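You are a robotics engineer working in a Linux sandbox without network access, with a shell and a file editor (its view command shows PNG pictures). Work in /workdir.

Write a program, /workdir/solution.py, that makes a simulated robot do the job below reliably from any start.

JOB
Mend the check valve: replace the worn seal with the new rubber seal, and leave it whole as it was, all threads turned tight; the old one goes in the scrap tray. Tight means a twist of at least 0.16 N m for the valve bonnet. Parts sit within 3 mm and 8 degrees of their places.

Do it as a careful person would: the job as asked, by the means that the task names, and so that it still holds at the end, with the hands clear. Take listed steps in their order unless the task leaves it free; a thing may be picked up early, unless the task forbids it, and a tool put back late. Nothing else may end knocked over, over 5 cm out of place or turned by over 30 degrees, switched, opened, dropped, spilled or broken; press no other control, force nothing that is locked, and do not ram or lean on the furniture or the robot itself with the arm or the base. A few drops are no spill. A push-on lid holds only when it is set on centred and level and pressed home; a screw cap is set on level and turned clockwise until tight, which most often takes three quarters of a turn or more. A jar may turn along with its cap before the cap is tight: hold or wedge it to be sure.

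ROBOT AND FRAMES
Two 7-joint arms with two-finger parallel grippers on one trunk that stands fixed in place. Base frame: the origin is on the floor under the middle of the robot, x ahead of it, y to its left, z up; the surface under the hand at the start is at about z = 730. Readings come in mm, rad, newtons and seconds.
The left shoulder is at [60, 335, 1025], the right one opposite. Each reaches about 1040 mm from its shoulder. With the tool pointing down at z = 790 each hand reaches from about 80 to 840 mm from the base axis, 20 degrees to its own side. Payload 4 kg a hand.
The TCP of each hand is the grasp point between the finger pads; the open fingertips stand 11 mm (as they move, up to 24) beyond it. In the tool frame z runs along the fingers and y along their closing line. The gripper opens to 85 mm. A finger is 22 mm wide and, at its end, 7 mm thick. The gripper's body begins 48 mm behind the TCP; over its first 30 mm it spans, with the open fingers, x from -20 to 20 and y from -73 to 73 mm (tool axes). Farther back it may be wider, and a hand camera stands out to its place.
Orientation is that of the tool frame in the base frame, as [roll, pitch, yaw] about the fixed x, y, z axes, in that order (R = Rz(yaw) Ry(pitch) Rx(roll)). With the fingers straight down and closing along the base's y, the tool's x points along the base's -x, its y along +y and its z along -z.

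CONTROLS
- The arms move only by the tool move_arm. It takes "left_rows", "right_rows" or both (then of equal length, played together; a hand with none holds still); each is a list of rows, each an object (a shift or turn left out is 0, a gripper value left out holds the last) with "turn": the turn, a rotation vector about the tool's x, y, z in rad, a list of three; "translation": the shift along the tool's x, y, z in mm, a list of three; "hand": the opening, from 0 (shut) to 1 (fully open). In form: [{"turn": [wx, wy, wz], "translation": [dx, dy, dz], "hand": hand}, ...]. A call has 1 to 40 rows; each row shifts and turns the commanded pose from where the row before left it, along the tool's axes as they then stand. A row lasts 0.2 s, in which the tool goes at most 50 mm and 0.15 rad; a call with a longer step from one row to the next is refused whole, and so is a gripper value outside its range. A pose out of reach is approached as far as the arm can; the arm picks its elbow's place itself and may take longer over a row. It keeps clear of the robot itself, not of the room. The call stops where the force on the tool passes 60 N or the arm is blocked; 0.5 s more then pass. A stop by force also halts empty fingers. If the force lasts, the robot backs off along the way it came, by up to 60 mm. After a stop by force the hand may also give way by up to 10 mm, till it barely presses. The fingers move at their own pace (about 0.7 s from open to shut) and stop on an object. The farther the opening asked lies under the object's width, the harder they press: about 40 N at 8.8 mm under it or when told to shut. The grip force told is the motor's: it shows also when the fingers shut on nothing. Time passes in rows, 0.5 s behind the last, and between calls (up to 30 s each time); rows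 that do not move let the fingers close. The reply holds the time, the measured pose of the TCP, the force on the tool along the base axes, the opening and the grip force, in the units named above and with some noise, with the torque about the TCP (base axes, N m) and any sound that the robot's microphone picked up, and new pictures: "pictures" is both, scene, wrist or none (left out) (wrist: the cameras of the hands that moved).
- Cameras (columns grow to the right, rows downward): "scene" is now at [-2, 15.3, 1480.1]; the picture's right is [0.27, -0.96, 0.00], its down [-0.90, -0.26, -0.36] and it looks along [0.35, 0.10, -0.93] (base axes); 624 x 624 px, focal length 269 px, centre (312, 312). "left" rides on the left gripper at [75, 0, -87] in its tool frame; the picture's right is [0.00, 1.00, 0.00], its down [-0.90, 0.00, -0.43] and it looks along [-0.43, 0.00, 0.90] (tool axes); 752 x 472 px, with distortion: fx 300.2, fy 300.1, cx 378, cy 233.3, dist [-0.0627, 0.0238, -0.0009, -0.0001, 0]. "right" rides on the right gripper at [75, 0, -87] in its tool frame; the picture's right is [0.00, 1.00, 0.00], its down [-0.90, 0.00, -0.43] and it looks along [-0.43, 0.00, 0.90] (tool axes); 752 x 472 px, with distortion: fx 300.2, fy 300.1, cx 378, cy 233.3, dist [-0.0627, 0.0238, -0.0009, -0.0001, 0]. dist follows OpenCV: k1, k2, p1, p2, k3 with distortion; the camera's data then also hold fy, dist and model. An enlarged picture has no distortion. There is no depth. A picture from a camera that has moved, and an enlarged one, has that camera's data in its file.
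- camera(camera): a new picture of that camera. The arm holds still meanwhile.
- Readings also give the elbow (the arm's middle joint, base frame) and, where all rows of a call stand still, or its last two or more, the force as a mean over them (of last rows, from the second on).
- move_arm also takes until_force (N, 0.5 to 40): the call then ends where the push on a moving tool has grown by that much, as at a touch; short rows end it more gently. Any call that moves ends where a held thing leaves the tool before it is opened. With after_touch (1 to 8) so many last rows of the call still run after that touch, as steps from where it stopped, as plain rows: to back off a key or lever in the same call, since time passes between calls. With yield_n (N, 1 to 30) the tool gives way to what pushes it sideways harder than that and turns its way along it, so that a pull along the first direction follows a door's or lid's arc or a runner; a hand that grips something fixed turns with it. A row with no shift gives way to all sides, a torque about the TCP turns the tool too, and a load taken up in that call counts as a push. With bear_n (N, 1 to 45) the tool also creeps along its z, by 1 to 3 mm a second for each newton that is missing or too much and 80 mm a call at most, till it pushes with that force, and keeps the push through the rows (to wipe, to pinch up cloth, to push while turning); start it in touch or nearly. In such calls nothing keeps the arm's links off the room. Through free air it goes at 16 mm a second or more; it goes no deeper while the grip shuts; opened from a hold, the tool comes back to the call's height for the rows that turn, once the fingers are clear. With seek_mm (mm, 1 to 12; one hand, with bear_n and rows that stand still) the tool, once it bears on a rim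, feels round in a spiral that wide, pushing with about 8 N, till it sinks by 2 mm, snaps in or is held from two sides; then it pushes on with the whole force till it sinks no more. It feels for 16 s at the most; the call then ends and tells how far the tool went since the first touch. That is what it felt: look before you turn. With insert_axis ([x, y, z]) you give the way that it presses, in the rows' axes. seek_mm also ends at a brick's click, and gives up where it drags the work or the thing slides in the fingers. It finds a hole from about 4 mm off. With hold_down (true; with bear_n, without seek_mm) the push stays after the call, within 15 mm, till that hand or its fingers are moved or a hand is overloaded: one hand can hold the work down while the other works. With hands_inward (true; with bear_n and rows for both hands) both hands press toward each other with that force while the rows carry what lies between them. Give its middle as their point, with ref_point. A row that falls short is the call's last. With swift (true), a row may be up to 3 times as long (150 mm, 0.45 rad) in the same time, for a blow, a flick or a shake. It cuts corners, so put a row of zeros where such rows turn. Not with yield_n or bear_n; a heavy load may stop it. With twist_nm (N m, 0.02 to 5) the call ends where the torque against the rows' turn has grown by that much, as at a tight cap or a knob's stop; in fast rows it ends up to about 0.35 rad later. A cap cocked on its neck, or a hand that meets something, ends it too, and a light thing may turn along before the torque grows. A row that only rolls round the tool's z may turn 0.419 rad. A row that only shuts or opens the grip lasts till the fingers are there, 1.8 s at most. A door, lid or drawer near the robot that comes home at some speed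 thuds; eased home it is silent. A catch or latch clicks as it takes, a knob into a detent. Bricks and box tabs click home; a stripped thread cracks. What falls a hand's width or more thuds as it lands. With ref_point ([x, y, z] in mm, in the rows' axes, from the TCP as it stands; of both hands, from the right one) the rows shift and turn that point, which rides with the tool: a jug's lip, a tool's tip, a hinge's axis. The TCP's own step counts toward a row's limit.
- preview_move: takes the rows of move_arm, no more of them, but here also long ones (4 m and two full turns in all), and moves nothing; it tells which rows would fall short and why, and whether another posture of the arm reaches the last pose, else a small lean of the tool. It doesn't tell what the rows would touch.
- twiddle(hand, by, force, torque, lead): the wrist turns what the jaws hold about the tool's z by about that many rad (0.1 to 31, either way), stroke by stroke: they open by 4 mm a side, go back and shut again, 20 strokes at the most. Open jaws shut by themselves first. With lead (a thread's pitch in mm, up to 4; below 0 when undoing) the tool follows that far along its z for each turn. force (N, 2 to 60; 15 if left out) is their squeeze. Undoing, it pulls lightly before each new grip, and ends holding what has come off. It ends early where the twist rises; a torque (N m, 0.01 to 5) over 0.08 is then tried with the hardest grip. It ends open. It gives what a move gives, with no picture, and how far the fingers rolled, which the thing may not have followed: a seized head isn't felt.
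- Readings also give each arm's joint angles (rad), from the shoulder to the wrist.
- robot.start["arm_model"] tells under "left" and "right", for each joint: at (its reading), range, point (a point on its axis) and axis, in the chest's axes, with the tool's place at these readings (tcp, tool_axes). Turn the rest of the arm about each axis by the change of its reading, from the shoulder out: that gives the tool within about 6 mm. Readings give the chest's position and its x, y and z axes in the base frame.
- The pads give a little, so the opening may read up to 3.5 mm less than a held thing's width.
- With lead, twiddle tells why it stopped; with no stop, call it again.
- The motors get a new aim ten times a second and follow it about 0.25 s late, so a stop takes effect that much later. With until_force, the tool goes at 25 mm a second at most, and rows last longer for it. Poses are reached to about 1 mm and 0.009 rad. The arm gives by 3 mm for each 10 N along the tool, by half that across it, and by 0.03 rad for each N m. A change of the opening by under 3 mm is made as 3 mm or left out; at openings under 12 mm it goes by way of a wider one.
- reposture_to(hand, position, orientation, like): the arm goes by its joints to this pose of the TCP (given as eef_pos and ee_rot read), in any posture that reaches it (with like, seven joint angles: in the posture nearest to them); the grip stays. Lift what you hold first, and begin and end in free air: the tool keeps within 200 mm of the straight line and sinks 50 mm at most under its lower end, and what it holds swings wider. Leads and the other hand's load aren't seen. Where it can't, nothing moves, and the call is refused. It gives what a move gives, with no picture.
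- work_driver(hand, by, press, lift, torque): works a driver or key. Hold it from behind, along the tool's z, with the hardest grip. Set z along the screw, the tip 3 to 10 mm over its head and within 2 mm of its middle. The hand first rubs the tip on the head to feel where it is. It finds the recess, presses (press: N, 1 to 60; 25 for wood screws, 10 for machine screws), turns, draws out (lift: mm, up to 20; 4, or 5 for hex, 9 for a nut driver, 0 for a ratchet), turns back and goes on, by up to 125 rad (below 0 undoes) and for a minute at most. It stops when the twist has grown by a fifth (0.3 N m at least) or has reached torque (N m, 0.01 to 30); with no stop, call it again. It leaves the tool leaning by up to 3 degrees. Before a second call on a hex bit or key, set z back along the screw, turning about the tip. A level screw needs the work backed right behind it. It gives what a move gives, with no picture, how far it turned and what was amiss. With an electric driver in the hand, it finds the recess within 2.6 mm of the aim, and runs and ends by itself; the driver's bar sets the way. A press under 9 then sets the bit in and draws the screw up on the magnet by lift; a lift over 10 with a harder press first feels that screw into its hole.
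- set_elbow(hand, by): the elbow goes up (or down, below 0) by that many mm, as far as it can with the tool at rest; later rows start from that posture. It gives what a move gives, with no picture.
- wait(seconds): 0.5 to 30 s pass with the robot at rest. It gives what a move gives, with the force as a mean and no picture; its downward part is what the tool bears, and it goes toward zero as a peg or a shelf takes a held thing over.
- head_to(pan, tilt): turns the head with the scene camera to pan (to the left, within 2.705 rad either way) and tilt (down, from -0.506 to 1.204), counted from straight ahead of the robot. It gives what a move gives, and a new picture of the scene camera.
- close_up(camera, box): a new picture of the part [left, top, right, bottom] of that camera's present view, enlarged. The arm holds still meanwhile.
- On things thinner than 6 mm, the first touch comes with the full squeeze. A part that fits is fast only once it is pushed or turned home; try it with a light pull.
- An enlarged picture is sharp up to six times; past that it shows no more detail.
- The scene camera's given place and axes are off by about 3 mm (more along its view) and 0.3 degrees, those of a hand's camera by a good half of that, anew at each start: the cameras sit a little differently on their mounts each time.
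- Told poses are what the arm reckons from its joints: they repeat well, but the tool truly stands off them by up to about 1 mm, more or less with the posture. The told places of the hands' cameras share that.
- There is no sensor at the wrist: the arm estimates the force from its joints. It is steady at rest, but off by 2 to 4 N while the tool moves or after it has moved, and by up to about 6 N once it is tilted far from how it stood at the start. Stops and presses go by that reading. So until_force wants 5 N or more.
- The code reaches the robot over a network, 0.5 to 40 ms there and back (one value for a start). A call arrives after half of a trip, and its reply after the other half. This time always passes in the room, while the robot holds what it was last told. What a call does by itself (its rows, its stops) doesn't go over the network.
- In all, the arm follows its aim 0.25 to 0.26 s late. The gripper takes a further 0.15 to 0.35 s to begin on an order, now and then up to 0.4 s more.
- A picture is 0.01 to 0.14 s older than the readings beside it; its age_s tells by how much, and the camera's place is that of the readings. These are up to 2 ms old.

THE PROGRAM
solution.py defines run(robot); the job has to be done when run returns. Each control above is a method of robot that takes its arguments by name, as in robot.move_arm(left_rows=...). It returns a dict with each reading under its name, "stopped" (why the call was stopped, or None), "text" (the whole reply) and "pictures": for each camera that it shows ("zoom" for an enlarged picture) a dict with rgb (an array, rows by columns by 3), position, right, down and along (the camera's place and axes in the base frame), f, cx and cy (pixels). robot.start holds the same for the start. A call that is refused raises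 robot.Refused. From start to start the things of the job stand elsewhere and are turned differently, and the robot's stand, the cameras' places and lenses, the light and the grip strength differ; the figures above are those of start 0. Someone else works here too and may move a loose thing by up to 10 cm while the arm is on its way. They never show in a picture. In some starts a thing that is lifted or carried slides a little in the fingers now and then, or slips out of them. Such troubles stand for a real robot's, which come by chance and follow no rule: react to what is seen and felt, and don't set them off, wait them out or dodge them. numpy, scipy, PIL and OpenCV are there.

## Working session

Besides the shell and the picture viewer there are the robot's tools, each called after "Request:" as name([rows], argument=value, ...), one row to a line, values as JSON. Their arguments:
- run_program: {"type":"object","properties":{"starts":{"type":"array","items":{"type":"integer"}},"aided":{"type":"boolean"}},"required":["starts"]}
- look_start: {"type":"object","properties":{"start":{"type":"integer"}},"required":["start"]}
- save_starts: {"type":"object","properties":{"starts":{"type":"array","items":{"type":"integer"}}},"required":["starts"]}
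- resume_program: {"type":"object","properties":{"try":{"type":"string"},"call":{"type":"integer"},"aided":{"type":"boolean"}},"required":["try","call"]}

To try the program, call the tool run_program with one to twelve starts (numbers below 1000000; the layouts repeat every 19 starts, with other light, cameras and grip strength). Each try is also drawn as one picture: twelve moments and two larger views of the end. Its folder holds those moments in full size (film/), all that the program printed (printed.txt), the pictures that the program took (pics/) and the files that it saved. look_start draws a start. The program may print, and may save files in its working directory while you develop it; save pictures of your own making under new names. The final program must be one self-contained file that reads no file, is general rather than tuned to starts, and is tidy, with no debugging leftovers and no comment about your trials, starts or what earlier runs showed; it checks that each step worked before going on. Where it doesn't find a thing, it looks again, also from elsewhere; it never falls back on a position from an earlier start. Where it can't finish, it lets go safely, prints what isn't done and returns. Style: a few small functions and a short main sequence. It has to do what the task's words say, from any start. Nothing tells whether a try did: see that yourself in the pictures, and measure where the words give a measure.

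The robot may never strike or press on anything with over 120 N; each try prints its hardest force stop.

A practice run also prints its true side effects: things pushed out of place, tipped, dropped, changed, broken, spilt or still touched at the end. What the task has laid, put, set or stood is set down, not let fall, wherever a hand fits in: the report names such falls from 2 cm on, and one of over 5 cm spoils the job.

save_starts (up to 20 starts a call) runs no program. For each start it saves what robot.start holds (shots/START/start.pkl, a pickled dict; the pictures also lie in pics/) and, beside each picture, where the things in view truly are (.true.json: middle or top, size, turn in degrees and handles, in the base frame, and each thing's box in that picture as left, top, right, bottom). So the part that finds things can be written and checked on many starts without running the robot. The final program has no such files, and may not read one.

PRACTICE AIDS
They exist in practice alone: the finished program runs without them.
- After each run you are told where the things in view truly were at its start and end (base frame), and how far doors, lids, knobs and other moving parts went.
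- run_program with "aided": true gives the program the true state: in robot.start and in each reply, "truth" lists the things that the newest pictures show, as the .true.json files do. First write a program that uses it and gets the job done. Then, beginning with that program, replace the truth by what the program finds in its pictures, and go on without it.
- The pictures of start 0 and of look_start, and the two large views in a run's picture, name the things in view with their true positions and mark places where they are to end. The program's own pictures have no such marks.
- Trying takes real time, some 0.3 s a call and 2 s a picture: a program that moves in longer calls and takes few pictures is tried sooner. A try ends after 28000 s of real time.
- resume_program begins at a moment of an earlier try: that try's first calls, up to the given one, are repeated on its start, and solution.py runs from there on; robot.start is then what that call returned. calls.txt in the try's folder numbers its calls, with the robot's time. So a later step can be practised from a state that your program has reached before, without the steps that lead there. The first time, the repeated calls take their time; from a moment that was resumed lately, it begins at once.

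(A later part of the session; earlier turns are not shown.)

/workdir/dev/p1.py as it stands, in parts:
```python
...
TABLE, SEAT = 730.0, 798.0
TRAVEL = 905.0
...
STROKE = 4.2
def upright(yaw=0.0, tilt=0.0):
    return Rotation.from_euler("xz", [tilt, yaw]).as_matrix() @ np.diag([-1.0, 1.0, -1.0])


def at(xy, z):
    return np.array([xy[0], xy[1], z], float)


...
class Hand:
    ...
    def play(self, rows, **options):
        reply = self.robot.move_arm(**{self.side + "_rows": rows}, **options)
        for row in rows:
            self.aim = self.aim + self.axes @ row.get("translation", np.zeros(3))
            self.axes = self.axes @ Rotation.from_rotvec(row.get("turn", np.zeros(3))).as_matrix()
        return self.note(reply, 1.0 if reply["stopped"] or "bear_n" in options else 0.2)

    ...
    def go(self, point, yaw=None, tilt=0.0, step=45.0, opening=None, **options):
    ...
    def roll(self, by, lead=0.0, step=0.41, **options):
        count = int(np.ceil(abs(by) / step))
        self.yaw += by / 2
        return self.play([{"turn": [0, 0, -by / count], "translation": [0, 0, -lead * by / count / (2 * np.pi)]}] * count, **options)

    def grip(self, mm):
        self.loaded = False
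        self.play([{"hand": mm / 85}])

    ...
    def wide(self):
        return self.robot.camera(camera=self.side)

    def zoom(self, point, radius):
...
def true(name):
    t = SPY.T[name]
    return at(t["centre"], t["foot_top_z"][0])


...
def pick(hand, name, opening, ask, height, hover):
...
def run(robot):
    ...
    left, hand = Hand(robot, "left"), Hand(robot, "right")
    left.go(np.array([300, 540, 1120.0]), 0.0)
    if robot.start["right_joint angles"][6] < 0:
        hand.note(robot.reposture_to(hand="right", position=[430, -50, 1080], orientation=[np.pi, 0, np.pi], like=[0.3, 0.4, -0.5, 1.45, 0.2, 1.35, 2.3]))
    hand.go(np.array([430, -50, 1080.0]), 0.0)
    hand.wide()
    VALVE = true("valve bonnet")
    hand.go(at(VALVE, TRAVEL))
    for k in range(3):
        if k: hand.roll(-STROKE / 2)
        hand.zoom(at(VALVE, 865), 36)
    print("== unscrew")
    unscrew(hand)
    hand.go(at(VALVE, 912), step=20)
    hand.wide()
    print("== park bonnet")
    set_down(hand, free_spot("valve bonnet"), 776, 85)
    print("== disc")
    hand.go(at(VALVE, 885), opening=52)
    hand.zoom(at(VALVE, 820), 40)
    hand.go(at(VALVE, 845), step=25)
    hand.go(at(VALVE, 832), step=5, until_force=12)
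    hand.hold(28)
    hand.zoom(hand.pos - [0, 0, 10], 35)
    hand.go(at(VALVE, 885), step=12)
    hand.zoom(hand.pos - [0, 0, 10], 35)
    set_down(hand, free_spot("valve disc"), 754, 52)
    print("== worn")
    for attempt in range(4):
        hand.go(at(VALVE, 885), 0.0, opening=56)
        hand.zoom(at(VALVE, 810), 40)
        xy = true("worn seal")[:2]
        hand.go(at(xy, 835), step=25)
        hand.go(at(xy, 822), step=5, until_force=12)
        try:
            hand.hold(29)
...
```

```bash
cd /workdir; cut -c1-250 runs/017_start13/printed.txt | sed -n '1,290p' | grep -v "roll" | awk '/== unscrew/{p=1} p' | head -230
```

```text
== unscrew
  [10] move_arm  t15.2 p[510.2, -0.1, 832.2] yaw2.08 F[-0.1, -0.5, -0.3] Tz-0.18 w85.1/0.1 j7 -0.96 
  [11] move_arm  t16.5 p[510.2, 0.0, 832.2] yaw2.08 F[-0.1, 0.2, 0.5] Tz-0.16 w58.0/28.1 j7 -0.96 
  [12] move_arm  t20.2 p[509.1, 0.6, 833.6] yaw0.01 F[-4.1, -0.6, 2.1] Tz-0.05 w57.5/27.9 j7 1.90 
        ~ valve bonnet [510.0, 0.0, 828.0] yaw 146.0 tilt 0 [788.0, 869.0] rel [ 0.9 -0.6 -5.6]
  [13] move_arm  t21.7 p[509.2, 0.5, 833.6] yaw0.01 F[-0.7, 0.8, 0.0] Tz-0.08 w70.4/0.1 j7 1.90 
        ~ valve bonnet [510.0, 0.0, 828.0] yaw 147.0 tilt 0 [788.0, 869.0] rel [ 0.8 -0.5 -5.6]
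  [14] move_arm  t26.3 p[510.3, -0.5, 832.1] yaw2.08 F[1.1, 0.0, -1.5] Tz-0.13 w70.4/0.0 j7 -1.05 
  [15] move_arm  t27.0 p[510.3, -0.5, 831.3] yaw2.08 F[0.9, -0.3, -1.2] Tz-0.16 w70.4/0.0 j7 -1.05 
  [16] move_arm  t28.1 p[510.6, -0.5, 831.4] yaw2.08 F[1.4, 1.0, 0.3] Tz-0.20 w58.4/27.4 j7 -1.05 
  [17] move_arm  t31.9 p[509.1, 0.2, 832.8] yaw0.01 F[-4.5, 1.4, 0.2] Tz-0.19 w58.4/27.9 j7 1.87 
        ~ valve bonnet [510.0, 0.0, 830.0] yaw 28.0 tilt 0 [789.0, 870.0] rel [ 0.9 -0.2 -2.8]
  [18] move_arm  t33.0 p[510.1, -0.4, 833.0] yaw0.00 F[0.0, 1.4, 0.8] Tz-0.28 w69.9/0.2 j7 1.87 
  [19] move_arm  t36.8 p[510.0, 0.8, 833.2] yaw2.07 F[-1.3, 0.9, 0.0] Tz-0.13 w69.9/0.1 j7 -1.06 
  [20] move_arm  t37.6 p[510.1, 0.1, 833.2] yaw2.08 F[0.0, -0.5, 0.8] Tz-0.17 w69.9/0.0 j7 -1.07 
  [21] move_arm  t38.7 p[510.2, 0.2, 833.4] yaw2.08 F[1.3, 0.1, 1.4] Tz-0.21 w58.4/28.2 j7 -1.06 
  [22] move_arm  t42.5 p[509.4, 0.3, 834.9] yaw-0.00 F[-3.4, 1.9, -1.2] Tz-0.15 w58.4/28.1 j7 1.87 
        ~ valve bonnet [510.0, 0.0, 831.0] yaw -91.0 tilt 0 [791.0, 872.0] rel [ 0.6 -0.3 -3.9]
  [23] move_arm  t44.4 p[509.6, 0.2, 834.9] yaw-0.00 F[0.5, 0.8, -0.4] Tz-0.23 w70.4/0.1 j7 1.87 
  [24] move_arm  t48.3 p[510.5, 0.7, 834.6] yaw2.07 F[-0.5, -0.6, -0.4] Tz-0.10 w70.4/0.0 j7 -1.07 
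  [25] move_arm  t49.0 p[510.8, 0.0, 835.4] yaw2.06 F[-0.2, -0.2, -0.3] Tz-0.18 w70.4/0.1 j7 -1.08 
  [26] move_arm  t50.2 p[510.4, 0.0, 835.3] yaw2.06 F[-1.3, -0.3, 1.0] Tz-0.16 w58.0/27.9 j7 -1.08 
  [27] move_arm  t54.1 p[509.6, 0.3, 836.6] yaw-0.01 F[-2.6, 1.0, 2.2] Tz-0.15 w57.5/27.7 j7 1.86 
        ~ valve bonnet [510.0, 0.0, 833.0] yaw 147.0 tilt 0 [792.0, 873.0] rel [ 0.4 -0.3 -3.6]
  [28] move_arm  t55.2 p[510.6, -0.8, 836.2] yaw-0.01 F[-0.6, 1.3, 0.6] Tz-0.07 w70.4/0.1 j7 1.86 
  [29] move_arm  t59.0 p[510.4, -0.3, 836.7] yaw2.08 F[-0.2, -0.5, 0.3] Tz-0.15 w70.4/0.1 j7 -1.06 
  [30] move_arm  t59.7 p[510.4, -0.8, 836.0] yaw2.09 F[-0.3, -0.5, 0.0] Tz-0.08 w70.4/0.1 j7 -1.05 
  [31] move_arm  t60.8 p[510.6, -0.6, 836.3] yaw2.08 F[0.3, 0.7, -0.6] Tz-0.02 w58.4/28.3 j7 -1.06 
  [32] move_arm  t64.6 p[509.7, 0.2, 837.1] yaw0.01 F[-2.6, 1.7, -1.2] Tz-0.20 w58.0/28.3 j7 1.88 
        ~ valve bonnet [511.0, 0.0, 834.0] yaw 29.0 tilt 1 [793.0, 875.0] rel [ 1.3 -0.2 -3.1]
  [33] move_arm {'until_force': 12} t65.8 p[510.2, -0.8, 845.0] yaw0.01 F[0.1, -0.1, -2.0] Tz-0.09 w58.0/27.6 j7 1.89 
        ~ valve bonnet [512.0, -1.0, 842.0] yaw 29.0 tilt 1 [801.0, 883.0] rel [ 1.8 -0.2 -3. ]
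  [34] move_arm  t67.1 p[510.1, -0.0, 911.8] yaw0.01 F[0.2, 1.1, -3.5] Tz-0.31 w58.0/28.1 j7 1.94 
        ~ valve bonnet [511.0, 0.0, 909.0] yaw 29.0 tilt 1 [868.0, 950.0] rel [ 0.9  0.  -2.8]
  [35] camera  
        ~ valve disc [510.0, 0.0, 816.0] yaw -90.0 tilt 0 [807.0, 825.0] 
        ~ worn seal [510.0, 0.0, 802.0] yaw -90.0 tilt 0 [798.0, 807.0] 
== park bonnet
  [36] move_arm  t68.6 p[380.0, 60.1, 911.6] yaw-0.00 F[1.2, 0.2, -3.9] Tz-0.14 w58.0/27.5 j7 1.62 
        ~ valve bonnet [381.0, 60.0, 908.0] yaw 29.0 tilt 1 [867.0, 950.0] rel [ 1.  -0.1 -3.6]
  [37] move_arm  t69.9 p[379.5, 60.6, 793.9] yaw-0.00 F[-0.2, 0.8, -1.8] Tz-0.13 w58.0/27.8 j7 1.50 
        ~ valve bonnet [381.0, 61.0, 791.0] yaw 29.0 tilt 1 [750.0, 832.0] rel [ 1.5  0.4 -2.9]
  [38] move_arm {'until_force': 8} t72.5 p[379.5, 59.7, 773.8] yaw-0.00 F[-0.6, 0.6, -1.8] Tz-0.23 w58.0/27.8 j7 1.49 stopped in row 8 (right hand): the force on the tool changed by as much as was asked; the commanded pose now lies on the row's line,
        ~ valve bonnet [381.0, 60.0, 770.0] yaw 29.0 tilt 0 [730.0, 811.0] rel [ 1.5  0.3 -3.8]
  [39] move_arm  t73.8 p[379.5, 59.7, 773.9] yaw-0.00 F[-0.2, 1.2, 0.3] Tz-0.15 w84.9/0.1 j7 1.49 
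  [40] move_arm  t75.1 p[380.6, 60.8, 905.4] yaw-0.00 F[-0.9, 0.7, 0.5] Tz-0.22 w84.9/0.0 j7 1.61 
  [41] camera  
== disc
  [42] move_arm  t77.2 p[509.9, 1.7, 886.1] yaw-0.00 F[-0.4, -0.4, 0.4] Tz-0.09 w52.0/0.0 j7 1.92 
  [43] close_up {'box': [304, 165, 445, 306]} 
  [44] move_arm  t78.9 p[509.8, 0.3, 845.3] yaw-0.00 F[0.5, 0.3, 1.1] Tz-0.15 w52.0/0.0 j7 1.89 
  [45] move_arm {'until_force': 12} t80.0 p[510.4, 0.3, 831.9] yaw-0.00 F[0.2, -0.1, 0.5] Tz-0.11 w52.0/0.0 j7 1.88 
  [46] move_arm  t81.3 p[510.3, 0.3, 832.0] yaw-0.00 F[-0.2, 0.1, 0.9] Tz-0.05 w38.0/25.3 j7 1.88 
  [47] close_up {'box': [290, 210, 465, 385]} 
  [48] move_arm  t82.8 p[510.0, 0.7, 885.3] yaw-0.00 F[0.2, -1.5, -0.6] Tz-0.13 w38.0/25.3 j7 1.92 
        ~ valve disc [510.0, 1.0, 869.0] yaw -90.0 tilt 0 [860.0, 878.0] rel [  0.    0.3 -16.3]
        ~ valve spring [510.0, 1.0, 883.0] yaw -90.0 tilt 0 [869.0, 897.0] rel [ 0.   0.3 -2.3]
  [49] close_up {'box': [290, 210, 465, 385]} 
  [50] move_arm  t84.8 p[460.1, -179.1, 885.0] yaw-0.00 F[0.9, 0.6, 0.4] Tz-0.07 w38.0/25.4 j7 1.98 
        ~ valve disc [460.0, -179.0, 869.0] yaw -90.0 tilt 0 [860.0, 878.0] rel [ -0.1   0.1 -16. ]
        ~ valve spring [460.0, -179.0, 883.0] yaw -90.0 tilt 0 [869.0, 897.0] rel [-0.1  0.1 -2. ]
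  [51] move_arm  t86.1 p[460.5, -178.2, 772.0] yaw-0.00 F[-0.6, 0.5, 0.5] Tz-0.12 w38.0/24.9 j7 1.82 
        ~ valve disc [460.0, -179.0, 756.0] yaw -90.0 tilt 0 [747.0, 765.0] rel [ -0.5  -0.8 -16. ]
        ~ valve spring [460.0, -179.0, 770.0] yaw -90.0 tilt 0 [756.0, 784.0] rel [-0.5 -0.8 -2. ]
  [52] move_arm {'until_force': 8} t88.5 p[460.3, -178.5, 754.8] yaw-0.00 F[-1.4, -0.8, 0.6] Tz-0.12 w38.0/25.0 j7 1.80 stopped in row 9 (right hand): the force on the tool changed by as much as was asked; the commanded pose now lies on the row's lin
        ~ valve disc [460.0, -179.0, 739.0] yaw -90.0 tilt 0 [730.0, 748.0] rel [ -0.3  -0.5 -15.8]
        ~ valve spring [460.0, -179.0, 753.0] yaw -90.0 tilt 0 [739.0, 767.0] rel [-0.3 -0.5 -1.8]
  [53] move_arm  t89.6 p[460.6, -178.8, 754.8] yaw-0.00 F[-0.5, -0.3, -0.2] Tz-0.11 w52.0/0.1 j7 1.80 
        ~ valve disc [460.0, -180.0, 739.0] yaw -90.0 tilt 0 [730.0, 748.0] rel [ -0.6  -1.2 -15.8]
        ~ valve spring [460.0, -180.0, 753.0] yaw -90.0 tilt 0 [739.0, 767.0] rel [-0.6 -1.2 -1.8]
  [54] move_arm  t91.1 p[459.5, -180.5, 905.1] yaw0.00 F[-0.7, 0.5, -0.2] Tz-0.22 w52.0/0.1 j7 2.01 
  [55] camera  
== worn
  [56] move_arm  t93.4 p[510.5, -1.7, 885.8] yaw-0.00 F[-0.4, 0.6, 0.9] Tz-0.17 w55.9/0.1 j7 1.92 
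  [57] close_up {'box': [313, 161, 447, 295]} 
  [58] move_arm  t94.5 p[510.1, -1.0, 835.0] yaw-0.00 F[-0.1, 0.4, -1.3] Tz-0.07 w55.9/0.1 j7 1.89 
  [59] move_arm {'until_force': 12} t96.4 p[510.9, 0.1, 822.7] yaw-0.00 F[-1.5, 0.5, -0.1] Tz-0.14 w55.9/0.0 j7 1.88 
  [60] move_arm  t97.7 p[510.9, 0.1, 822.6] yaw-0.00 F[-1.4, 0.6, 0.0] Tz-0.12 w42.1/27.7 j7 1.88 
        ~ worn seal [510.0, 0.0, 803.0] yaw -90.0 tilt 0 [798.0, 807.0] rel [ -0.9  -0.1 -19.6]
  [61] move_arm  t98.8 p[510.4, -0.5, 843.0] yaw-0.00 F[0.5, 0.7, 0.3] Tz-0.15 w42.1/27.8 j7 1.88 
        ~ worn seal [510.0, -1.0, 823.0] yaw -90.0 tilt 0 [818.0, 828.0] rel [ -0.4  -0.5 -20. ]
  [62] move_arm  t100.5 p[509.6, -12.4, 837.9] yaw-0.00 F[-2.0, 2.1, -0.1] Tz-0.24 w42.1/28.0 j7 2.08 
        ~ worn seal [509.0, 0.0, 823.0] yaw -90.0 tilt 40 [806.0, 840.0] rel [ -0.6  12.4 -14.9]
  [63] move_arm  t102.1 p[509.9, -12.7, 878.1] yaw-0.00 F[-2.6, 2.7, 1.3] Tz-0.30 w25.3/14.5 j7 2.09 
        ~ worn seal [509.0, 3.0, 859.0] yaw -90.0 tilt 36 [843.0, 875.0] rel [ -0.9  15.7 -19.1]
  [64] move_arm  t103.2 p[509.8, -7.9, 879.1] yaw-0.00 F[-0.9, 1.0, 0.3] Tz-0.04 w31.3/0.1 j7 1.99 stopped in row 2 (right hand): the held thing left the tool; the commanded pose is now the measured one
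        ~ worn seal [516.0, -2.0, 805.0] yaw -65.0 tilt 8 [796.0, 814.0] 
  [65] move_arm  t104.1 p[509.9, -8.0, 879.2] yaw-0.00 F[-0.9, 1.0, 0.6] Tz-0.02 w28.1/0.1 j7 1.99 
SETBACK the part slipped out
  [66] move_arm  t105.6 p[510.1, 0.1, 885.5] yaw-0.00 F[-1.7, 0.6, -0.1] Tz-0.15 w55.9/0.0 j7 1.93 
  [67] close_up {'box': [310, 161, 444, 296]} 
  [68] move_arm  t106.7 p[515.6, -2.0, 834.6] yaw-0.00 F[-1.0, 1.0, 0.9] Tz-0.05 w55.9/0.0 j7 1.91 
  [69] move_arm {'until_force': 12} t107.8 p[515.5, -1.9, 821.8] yaw-0.00 F[0.3, 1.1, 1.8] Tz-0.12 w55.9/0.0 j7 1.89 
  [70] move_arm  t109.2 p[515.6, -2.0, 822.0] yaw-0.00 F[0.3, 0.9, 1.9] Tz-0.11 w41.6/27.4 j7 1.89 
        ~ worn seal [515.0, -2.0, 805.0] yaw -66.0 tilt 9 [796.0, 815.0] rel [ -0.6   0.  -17. ]
  [71] move_arm  t110.1 p[509.4, -0.5, 842.6] yaw-0.00 F[-0.4, 0.3, 0.7] Tz-0.16 w41.6/27.9 j7 1.89 
        ~ worn seal [509.0, -1.0, 826.0] yaw -66.0 tilt 9 [817.0, 835.0] rel [ -0.4  -0.5 -16.6]
  [72] move_arm  t111.8 p[510.2, -12.8, 838.6] yaw0.00 F[-2.8, 1.5, 2.0] Tz-0.24 w41.6/27.5 j7 2.08 
        ~ worn seal [510.0, -2.0, 826.0] yaw -58.0 tilt 42 [806.0, 846.0] rel [ -0.2  10.8 -12.6]
  [73] move_arm  t113.2 p[509.6, -12.8, 877.8] yaw-0.00 F[-2.1, 2.0, 0.4] Tz-0.20 w26.5/0.0 j7 2.08 
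        ~ worn seal [510.0, 0.0, 861.0] yaw -65.0 tilt 36 [843.0, 878.0] rel [  0.4  12.8 -16.8]
SETBACK the part slipped out
  [74] move_arm  t114.9 p[510.0, -0.2, 885.3] yaw0.00 F[-1.1, 0.6, 0.7] Tz-0.06 w55.9/0.0 j7 1.93 
        ~ worn seal [492.0, 88.0, 734.0] yaw 109.0 tilt 180 [730.0, 739.0] 
  [75] close_up {'box': [311, 162, 445, 296]} 
  [76] move_arm  t116.4 p[491.9, 88.0, 835.0] yaw-0.00 F[-0.4, 1.3, 0.2] Tz-0.08 w55.9/0.0 j7 1.84 
  [77] move_arm {'until_force': 12} t117.5 p[491.9, 88.0, 821.7] yaw0.00 F[0.6, 1.1, 1.1] Tz-0.05 w55.9/0.0 j7 1.83 
  [78] move_arm  t118.7 p[492.0, 88.0, 821.7] yaw0.00 F[0.6, 1.1, 1.0] Tz-0.06 w29.2/0.0 j7 1.83 
SETBACK the part slipped out
  [79] move_arm  t120.5 p[509.3, 0.8, 884.8] yaw0.00 F[-0.7, 0.7, -0.2] Tz-0.12 w55.9/0.1 j7 1.92 
  [80] close_up {'box': [309, 163, 443, 298]} 
  [81] move_arm  t122.8 p[492.0, 87.6, 834.2] yaw0.00 F[-1.0, -0.8, -0.3] Tz-0.13 w55.9/0.0 j7 1.84 
  [82] move_arm {'until_force': 12} t124.0 p[491.4, 87.4, 821.2] yaw0.00 F[0.7, 0.1, 1.2] Tz0.00 w55.9/0.1 j7 1.83 
  [83] move_arm  t125.3 p[491.4, 87.4, 822.3] yaw0.00 F[0.9, 0.9, 1.0] Tz-0.09 w29.2/0.1 j7 1.83 
SETBACK the part slipped out
  [84] close_up {'box': [296, 202, 459, 365]} 
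  [85] move_arm  t126.9 p[499.3, 200.4, 905.0] yaw0.00 F[-1.0, 0.0, 0.5] Tz-0.23 w29.2/0.0 j7 2.05 
  [86] camera  
  [87] move_arm  t127.7 p[499.8, 200.1, 904.5] yaw0.00 F[-0.8, 0.0, 0.4] Tz-0.22 w29.2/0.0 j7 2.05 
  [88] move_arm  t129.2 p[501.0, 199.9, 776.8] yaw0.00 F[-0.1, 1.4, 0.5] Tz-0.13 w29.2/0.0 j7 1.95 
  [89] move_arm {'until_force': 8} t131.3 p[501.0, 200.4, 757.5] yaw0.00 F[-2.2, -1.3, 6.6] Tz-0.17 w29.2/0.4 j7 1.94 
        ~ scrap tray [500.0, 201.0, 744.0] yaw -90.0 tilt 0 [730.0, 758.0] rel [ -1.    0.6 -13.5]
  [90] move_arm  t133.0 p[501.0, 200.1, 757.4] yaw0.00 F[-0.9, 1.0, -0.7] Tz-0.18 w48.1/0.2 j7 1.94 
  [91] move_arm  t134.3 p[499.4, 199.4, 902.8] yaw0.00 F[-1.5, 1.6, 0.0] Tz-0.15 w48.1/0.0 j7 2.05 
  [92] camera  
== new
  [93] move_arm  t137.0 p[448.1, -54.9, 903.7] yaw-0.00 F[-0.6, 0.2, 1.2] Tz-0.26 w55.9/0.1 j7 1.84 
  [94] camera  
  [95] move_arm  t139.3 p[449.4, -55.9, 904.5] yaw0.60 F[0.1, 0.4, 1.9] Tz-0.09 w55.9/0.0 j7 2.36 
  [96] move_arm  t140.6 p[448.8, -56.2, 798.7] yaw0.60 F[-1.2, 0.9, 1.3] Tz-0.03 w55.9/0.0 j7 2.25 
  [97] close_up {'box': [287, 151, 470, 334]} 
  [98] move_arm  t141.6 p[448.8, -56.5, 765.8] yaw0.60 F[-1.1, -1.4, -0.2] Tz-0.05 w55.9/0.0 j7 2.23 
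  [99] move_arm {'until_force': 12} t142.7 p[449.0, -56.1, 753.4] yaw0.60 F[-0.6, 1.0, 0.8] Tz-0.04 w55.9/0.1 j7 2.22 
  [100] move_arm  t144.6 p[448.9, -55.8, 754.7] yaw0.60 F[-0.9, 1.3, 3.4] Tz-0.06 w27.6/4.8 j7 2.22 
  [101] move_arm  t146.2 p[448.8, -56.2, 884.3] yaw0.60 F[-1.2, 0.2, 0.5] Tz-0.15 w30.4/4.4 j7 2.35 
        ~ rubber seal [449.0, -56.0, 864.0] yaw -130.0 tilt 0 [860.0, 869.0] rel [  0.2   0.2 -20.3]
  [102] close_up {'box': [296, 201, 459, 364]} 
  [103] move_arm  t148.1 p[510.3, 0.0, 885.0] yaw0.00 F[-1.1, 0.1, 1.2] Tz-0.19 w30.4/4.2 j7 1.93 
        ~ rubber seal [511.0, 0.0, 865.0] yaw -165.0 tilt 0 [860.0, 869.0] rel [  0.7   0.  -20. ]
  [104] close_up {'box': [280, 172, 475, 368]} 
  [105] move_arm  t149.4 p[509.8, 0.3, 834.4] yaw0.00 F[-0.9, 0.4, 1.1] Tz-0.04 w38.9/24.9 j7 1.89 
        ~ rubber seal [510.0, 0.0, 815.0] yaw -165.0 tilt 0 [810.0, 819.0] rel [  0.2  -0.3 -19.4]
  [106] move_arm {'until_force': 10} t151.5 p[509.9, 0.2, 821.8] yaw0.00 F[-0.3, -0.9, 2.3] Tz-0.06 w40.5/27.5 j7 1.88 stopped in row 7 (right hand): the force on the tool changed by as much as was asked; the commanded pose now lies on the row's line
        ~ rubber seal [510.0, 0.0, 803.0] yaw -165.0 tilt 0 [798.0, 807.0] rel [  0.1  -0.2 -18.8]
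  [107] move_arm  t152.7 p[509.9, 0.2, 821.8] yaw0.00 F[-0.1, -0.7, 2.0] Tz-0.06 w52.0/0.2 j7 1.88 
        ~ rubber seal [510.0, 0.0, 802.0] yaw -165.0 tilt 0 [798.0, 807.0] rel [  0.1  -0.2 -19.8]
  [108] move_arm  t153.8 p[510.2, -0.5, 885.7] yaw-0.00 F[-0.7, 0.5, 0.6] Tz-0.14 w52.0/0.2 j7 1.94 
  [109] close_up {'box': [311, 162, 445, 296]} 
== disc back
  [110] move_arm  t154.5 p[510.3, -0.6, 905.2] yaw-0.00 F[-0.4, 0.6, 0.8] Tz-0.13 w52.0/0.1 j7 1.96 
  [111] move_arm  t156.8 p[461.2, -179.8, 905.4] yaw-0.00 F[0.2, -0.4, 0.6] Tz-0.11 w52.0/0.1 j7 2.04 
  [112] camera  
  [113] move_arm  t158.3 p[460.3, -179.9, 905.8] yaw-0.00 F[0.7, 0.1, 0.3] Tz-0.12 w52.0/0.1 j7 2.04 
  [114] move_arm  t159.6 p[460.0, -180.0, 809.7] yaw-0.00 F[-0.1, 0.8, 1.7] Tz-0.08 w52.0/0.1 j7 1.92 
  [115] close_up {'box': [287, 150, 469, 332]} 
  [116] move_arm  t160.5 p[459.9, -179.8, 766.3] yaw-0.00 F[-0.5, 0.7, 1.0] Tz-0.06 w52.0/0.0 j7 1.85 
  [117] move_arm {'until_force': 12} t161.6 p[460.2, -180.1, 754.2] yaw-0.00 F[-0.8, 0.0, 1.7] Tz-0.09 w52.0/0.0 j7 1.83 
  [118] move_arm  t162.9 p[460.0, -180.1, 754.2] yaw-0.00 F[-0.7, 0.0, 1.6] Tz-0.09 w38.0/25.7 j7 1.83 
        ~ valve spring [460.0, -181.0, 753.0] yaw -90.0 tilt 0 [739.0, 767.0] rel [ 0.  -0.9 -1.2]
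  [119] move_arm  t164.7 p[460.6, -180.6, 885.5] yaw0.00 F[0.7, 1.1, 0.6] Tz-0.15 w38.0/24.9 j7 2.02 
        ~ valve disc [461.0, -181.0, 870.0] yaw -90.0 tilt 0 [861.0, 879.0] rel [  0.4  -0.4 -15.5]
        ~ valve spring [461.0, -182.0, 884.0] yaw -90.0 tilt 0 [870.0, 898.0] rel [ 0.4 -1.4 -1.5]
  [120] move_arm  t166.8 p[509.4, 0.1, 885.1] yaw0.00 F[-0.1, -0.2, 0.0] Tz-0.16 w38.0/25.1 j7 1.94 
        ~ valve disc [510.0, 0.0, 870.0] yaw -90.0 tilt 0 [861.0, 879.0] rel [  0.6  -0.1 -15.1]
        ~ valve spring [510.0, -1.0, 884.0] yaw -90.0 tilt 0 [870.0, 898.0] rel [ 0.6 -1.1 -1.1]
  [121] close_up {'box': [273, 178, 482, 388]} 
  [122] move_arm  t167.7 p[509.6, -0.1, 870.1] yaw0.00 F[-1.0, -0.3, 1.1] Tz-0.02 w38.0/25.3 j7 1.93 
        ~ valve disc [510.0, 0.0, 855.0] yaw -90.0 tilt 0 [846.0, 864.0] rel [  0.4   0.1 -15.1]
        ~ valve spring [510.0, -1.0, 869.0] yaw -90.0 tilt 0 [855.0, 883.0] rel [ 0.4 -0.9 -1.1]
  [123] move_arm {'until_force': 12} t170.7 p[509.9, 0.2, 831.2] yaw0.00 F[-2.7, -1.1, 9.1] Tz-0.13 w38.0/25.2 j7 1.90 
        ~ valve disc [510.0, 0.0, 816.0] yaw -90.0 tilt 0 [807.0, 825.0] rel [  0.1  -0.2 -15.2]
        ~ valve spring [510.0, -1.0, 830.0] yaw -90.0 tilt 0 [816.0, 844.0] rel [ 0.1 -1.2 -1.2]
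  [124] move_arm  t172.2 p[509.7, 0.1, 831.2] yaw0.00 F[-0.9, 0.9, 0.1] Tz-0.11 w52.0/0.1 j7 1.90 
  [125] move_arm  t173.3 p[509.4, -0.1, 883.4] yaw0.00 F[-0.2, 1.0, -0.4] Tz-0.24 w52.0/0.0 j7 1.94 
  [126] close_up {'box': [306, 167, 449, 310]} 
== bonnet back
  [127] move_arm  t174.1 p[509.3, -0.6, 903.7] yaw0.00 F[-0.1, -0.5, 1.6] Tz-0.14 w52.0/0.1 j7 1.96 
  [128] move_arm  t176.1 p[382.1, 59.8, 902.8] yaw0.00 F[-0.4, 0.3, 2.3] Tz-0.12 w84.9/0.1 j7 1.65 
  [129] camera  
  [130] move_arm  t177.6 p[380.9, 59.3, 904.0] yaw0.00 F[-0.5, 0.1, 1.1] Tz-0.16 w84.9/0.0 j7 1.65 
  [131] move_arm  t178.5 p[380.2, 60.2, 849.4] yaw0.00 F[-0.5, -0.1, 0.7] Tz-0.09 w84.9/0.1 j7 1.60 
  [132] close_up {'box': [286, 151, 468, 334]} 
  [133] move_arm  t179.7 p[380.4, 59.9, 787.5] yaw0.00 F[-1.9, 1.3, 0.4] Tz0.00 w84.9/0.0 j7 1.53 
  [134] move_arm {'until_force': 12} t180.9 p[380.5, 59.7, 775.1] yaw0.00 F[-1.0, -0.2, 1.1] Tz0.01 w84.9/0.1 j7 1.52 
  [135] move_arm  t182.3 p[380.6, 59.8, 775.2] yaw0.00 F[-1.0, 0.5, 1.1] Tz0.02 w58.0/27.2 j7 1.52 
  [136] move_arm  t183.8 p[380.9, 59.6, 912.3] yaw0.00 F[0.0, 0.9, -3.3] Tz-0.24 w58.0/27.4 j7 1.66 
        ~ valve bonnet [381.0, 59.0, 908.0] yaw 29.0 tilt 0 [867.0, 948.0] rel [ 0.1 -0.6 -4.3]
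  [137] move_arm  t185.3 p[509.9, -0.5, 911.1] yaw0.00 F[-0.3, 0.2, -3.6] Tz-0.18 w58.0/28.1 j7 1.97 
        ~ valve bonnet [510.0, -1.0, 906.0] yaw 29.0 tilt 0 [866.0, 947.0] rel [ 0.1 -0.5 -5.1]
  [138] camera  
  [139] move_arm  t186.2 p[509.3, 0.7, 900.0] yaw0.00 F[-1.3, 0.6, -2.6] Tz0.10 w58.0/27.6 j7 1.96 
        ~ valve bonnet [509.0, 0.0, 895.0] yaw 29.0 tilt 0 [854.0, 935.0] rel [-0.3 -0.7 -5. ]
  [140] move_arm {'until_force': 10} t189.9 p[509.8, 0.4, 838.5] yaw0.00 F[-1.6, -0.7, -1.6] Tz-0.05 w58.0/27.6 j7 1.90 stopped in row 15 (right hand): the force on the tool changed by as much as was asked; the commanded pose now lies on the row's li
        ~ valve bonnet [510.0, 0.0, 833.0] yaw 29.0 tilt 0 [793.0, 874.0] rel [ 0.2 -0.4 -5.5]
  [141] move_arm  t191.2 p[509.9, 0.4, 838.6] yaw0.00 F[-1.4, -1.0, 0.7] Tz-0.11 w74.8/0.0 j7 1.90 
  [142] move_arm  t192.1 p[509.9, 0.3, 912.4] yaw0.00 F[-0.5, -0.5, -1.1] Tz-0.09 w74.8/0.1 j7 1.97 
  [143] close_up {'box': [304, 186, 450, 332]} 
== screw
  [144] move_arm  t193.1 p[509.2, 0.0, 837.3] yaw0.00 F[-1.1, 1.3, -0.2] Tz-0.06 w74.8/0.0 j7 1.91 
  [145] move_arm  t194.4 p[509.3, 0.5, 837.4] yaw0.00 F[-1.0, 3.6, 0.1] Tz-0.03 w58.0/27.9 j7 1.91 
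  [146] move_arm {'bear_n': 6, 'twist_nm': 0.35} t201.2 p[510.2, -0.0, 835.4] yaw2.08 F[-1.5, 0.0, 5.8] Tz-0.18 w58.0/27.6 j7 -1.67 
        ~ valve bonnet [510.0, 0.0, 832.0] yaw 151.0 tilt 0 [791.0, 872.0] rel [-0.2  0.  -3.4]
  [147] move_arm  t203.2 p[510.3, -0.1, 835.4] yaw2.08 F[-0.3, -0.3, 0.8] Tz-0.20 w70.4/0.0 j7 -1.67 
  [148] move_arm  t207.3 p[510.1, -1.1, 831.5] yaw0.01 F[-1.0, 1.5, -0.2] Tz-0.18 w70.4/0.1 j7 1.77 
  [149] move_arm  t208.0 p[509.5, -0.1, 832.9] yaw0.00 F[-1.0, 0.9, -0.3] Tz-0.17 w70.4/0.0 j7 1.76 
  [150] move_arm  t209.1 p[509.7, 0.4, 833.2] yaw0.00 F[-0.6, 2.3, -0.8] Tz-0.11 w58.0/27.9 j7 1.76 
  [151] move_arm {'twist_nm': 0.35} t212.9 p[509.9, 0.1, 831.6] yaw2.08 F[1.8, 1.9, 0.4] Tz0.08 w58.0/28.0 j7 -1.10 
        ~ valve bonnet [510.0, 0.0, 830.0] yaw -91.0 tilt 0 [790.0, 871.0] rel [ 0.1 -0.1 -1.6]
  [152] move_arm  t214.0 p[509.4, -0.3, 831.5] yaw2.09 F[-1.2, 1.2, 1.0] Tz-0.18 w70.8/0.0 j7 -1.10 
  [153] move_arm  t217.9 p[509.7, -0.0, 831.3] yaw-0.00 F[-0.5, 0.8, 0.0] Tz-0.05 w70.8/0.0 j7 1.89 
  [154] move_arm  t218.6 p[509.5, 0.1, 833.6] yaw-0.01 F[-0.5, 0.4, -0.7] Tz-0.03 w70.8/0.0 j7 1.89 
  [155] move_arm  t219.7 p[509.6, 0.4, 833.8] yaw-0.01 F[-0.3, 1.4, -0.6] Tz-0.08 w58.4/27.9 j7 1.89 
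  [156] move_arm {'twist_nm': 0.35} t223.5 p[510.1, 0.5, 832.5] yaw2.08 F[2.2, -0.2, 1.8] Tz-0.30 w58.4/27.8 j7 -1.06 
        ~ valve bonnet [510.0, 0.0, 829.0] yaw 28.0 tilt 0 [788.0, 869.0] rel [-0.1 -0.5 -3.5]
  [157] move_arm  t224.7 p[509.5, 0.0, 832.3] yaw2.08 F[-1.6, -0.5, 1.8] Tz-0.21 w70.4/0.0 j7 -1.07 
  [158] move_arm  t228.5 p[510.0, 0.2, 833.0] yaw0.01 F[-0.2, 0.2, 1.3] Tz-0.07 w70.4/0.1 j7 1.86 
  [159] move_arm  t229.2 p[509.8, 0.2, 832.2] yaw0.01 F[-0.1, 0.6, 1.4] Tz-0.15 w70.4/0.0 j7 1.86 
  [160] move_arm  t230.5 p[509.9, 0.6, 832.6] yaw0.02 F[0.6, 1.7, 2.0] Tz-0.20 w58.4/28.0 j7 1.87 
  [161] move_arm {'twist_nm': 0.35} t234.4 p[510.0, 0.1, 831.2] yaw2.09 F[1.1, 2.2, 0.1] Tz-0.11 w58.4/27.7 j7 -1.02 
        ~ valve bonnet [510.0, 0.0, 827.0] yaw 147.0 tilt 0 [787.0, 868.0] rel [ 0.  -0.1 -4.2]
  [162] move_arm  t235.5 p[509.7, -0.1, 831.2] yaw2.09 F[0.1, 1.1, -0.5] Tz-0.11 w69.9/0.1 j7 -1.03 
  [163] move_arm  t239.3 p[510.3, -0.4, 831.0] yaw0.00 F[-1.1, 1.6, 0.7] Tz-0.04 w69.9/0.1 j7 1.85 
  [164] move_arm  t240.0 p[509.7, -0.1, 830.7] yaw-0.00 F[-1.4, 1.3, 0.8] Tz-0.17 w69.9/0.2 j7 1.85 
  [165] move_arm  t241.1 p[509.8, 0.2, 831.0] yaw0.01 F[-0.6, 3.3, 0.6] Tz-0.09 w57.5/27.6 j7 1.85 
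  [166] move_arm {'twist_nm': 0.35} t243.5 p[509.4, -0.4, 829.8] yaw-2.12 F[-3.6, 1.1, 0.4] Tz-0.33 w58.4/27.8 j7 0.44 stopped in row 7 (right hand): the torque grew by the amount asked; the commanded pose is now the measured one
        ~ valve bonnet [510.0, 0.0, 827.0] yaw 38.0 tilt 0 [786.0, 867.0] rel [ 0.6  0.4 -2.8]
  [167] move_arm  t244.7 p[510.1, 0.5, 829.8] yaw-2.11 F[0.3, 3.0, 0.5] Tz-0.10 w69.9/0.0 j7 0.46 
  [168] move_arm  t245.7 p[510.2, 0.3, 830.2] yaw-1.50 F[-0.2, -0.2, -0.4] Tz-0.14 w69.9/0.1 j7 0.77 
  [169] move_arm  t246.4 p[510.4, 0.2, 831.5] yaw-1.50 F[-0.4, 0.7, -0.4] Tz-0.12 w70.4/0.1 j7 0.77 
        ~ valve bonnet [510.0, 0.0, 827.0] yaw 29.0 tilt 0 [786.0, 867.0] rel [ 0.2  0.  -5.4]
```

```bash
cd /workdir/dev; python3 - <<'EOF'
s=open("p1.py").read()
head=s[:s.index('    print("== worn")')]
head=head.replace("""    for k in range(3):
        if k: hand.roll(-STROKE / 2)
        hand.zoom(at(VALVE, 865), 36)
""","""    for k in range(3):
        if k: hand.roll(-STROKE / 2)
        hand.zoom(at(VALVE, 865), 36)
""")
body='''
    def ring(z, tilt, **kw):
        hand.go(at(VALVE, z) - 19.5 * upright(0, tilt)[:, 2], 0.0, tilt, **kw)
    def state():
        t = SPY.T["worn seal"]
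        d = hand.rot.T @ (at(t["centre"], sum(t["foot_top_z"]) / 2) - hand.pos)
        return "w%.1f/%.1f d%.1f" % (hand.width, hand.squeeze, d[2])
    def reseat():
        for k in range(3):
            t = SPY.T["worn seal"]; p = true("worn seal")
            if p[2] < 780:
                print("ON TABLE", t)
                if t["tilt"] % 180 > 5 or p[2] > 732: return False
                try:
                    hand.go(at(hand.aim, TRAVEL))
                    off = pick(hand, "worn seal", 56, 29, 24.5, 800)
                    hand.go(at(hand.aim, 885), step=30); hand.go(at(VALVE, 885), 0.0, step=30); hand.go(at(VALVE, 835), step=15)
                    hand.go(at(VALVE, 816), step=3, until_force=10); hand.grip(56); hand.wide()
                except Setback: return False
            elif np.linalg.norm(p[:2] - VALVE[:2]) > 1.6 or p[2] < 797 or t["foot_top_z"][1] > 808:
                hand.go(at(p, 821.5), 0.0, until_force=20) if hand.aim[2] < 835 else (hand.go(at(p, 832), 0.0), hand.go(at(p, 821.5), 0.0, until_force=20))
                hand.grip(36); hand.go(at(p, 828)); hand.go(at(VALVE, 828)); hand.go(at(VALVE, 821.5), until_force=12); hand.grip(56)
            else:
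                return True
        return True
    hand.go(at(VALVE, 885), 0.0, opening=56)
    hand.zoom(at(VALVE, 810), 40)
    plan = [("probe", 0, 24), ("probe", 0.7, 24)]
    conds = [("lift", 0, 12), ("lift", 0.7, 12), ("lift", 0.7, 24), ("lift", 0.7, 37), ("lift", 0, 24), ("lift", 0.7, 29)]
    plan += conds + conds
    for kind, tilt, ask in plan:
        if not reseat(): break
        hand.go(at(VALVE, 821.5), 0.0, step=25)
        hand.grip(ask); out = [state()]
        ring(823, 0)
        if tilt: ring(823, tilt)
        if kind == "probe":
            for z in range(827, 860, 3):
                ring(z, tilt)
                if hand.width < 38: break
            out.append("z=%d" % z)
            out.append(state())
        else:
            ring(852, tilt, step=10); out.append(state())
        hand.play([{}] * 2); out.append(state())
        if ask > 30: hand.grip(26); out.append(state())
        if tilt: ring(855, 0); out.append(state())
        print("TRIAL", kind, tilt, ask, " | ".join(out))
        hand.go(at(VALVE, 845), 0.0, step=10)
        hand.go(at(VALVE, 835), 0.0, step=10, opening=56)
        hand.grip(56)
'''
open("e14.py","w").write(head+body)
EOF
cat e14.py spy.py > ../solution.py; python3 -m py_compile ../solution.py
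```

```text
(no output)
```

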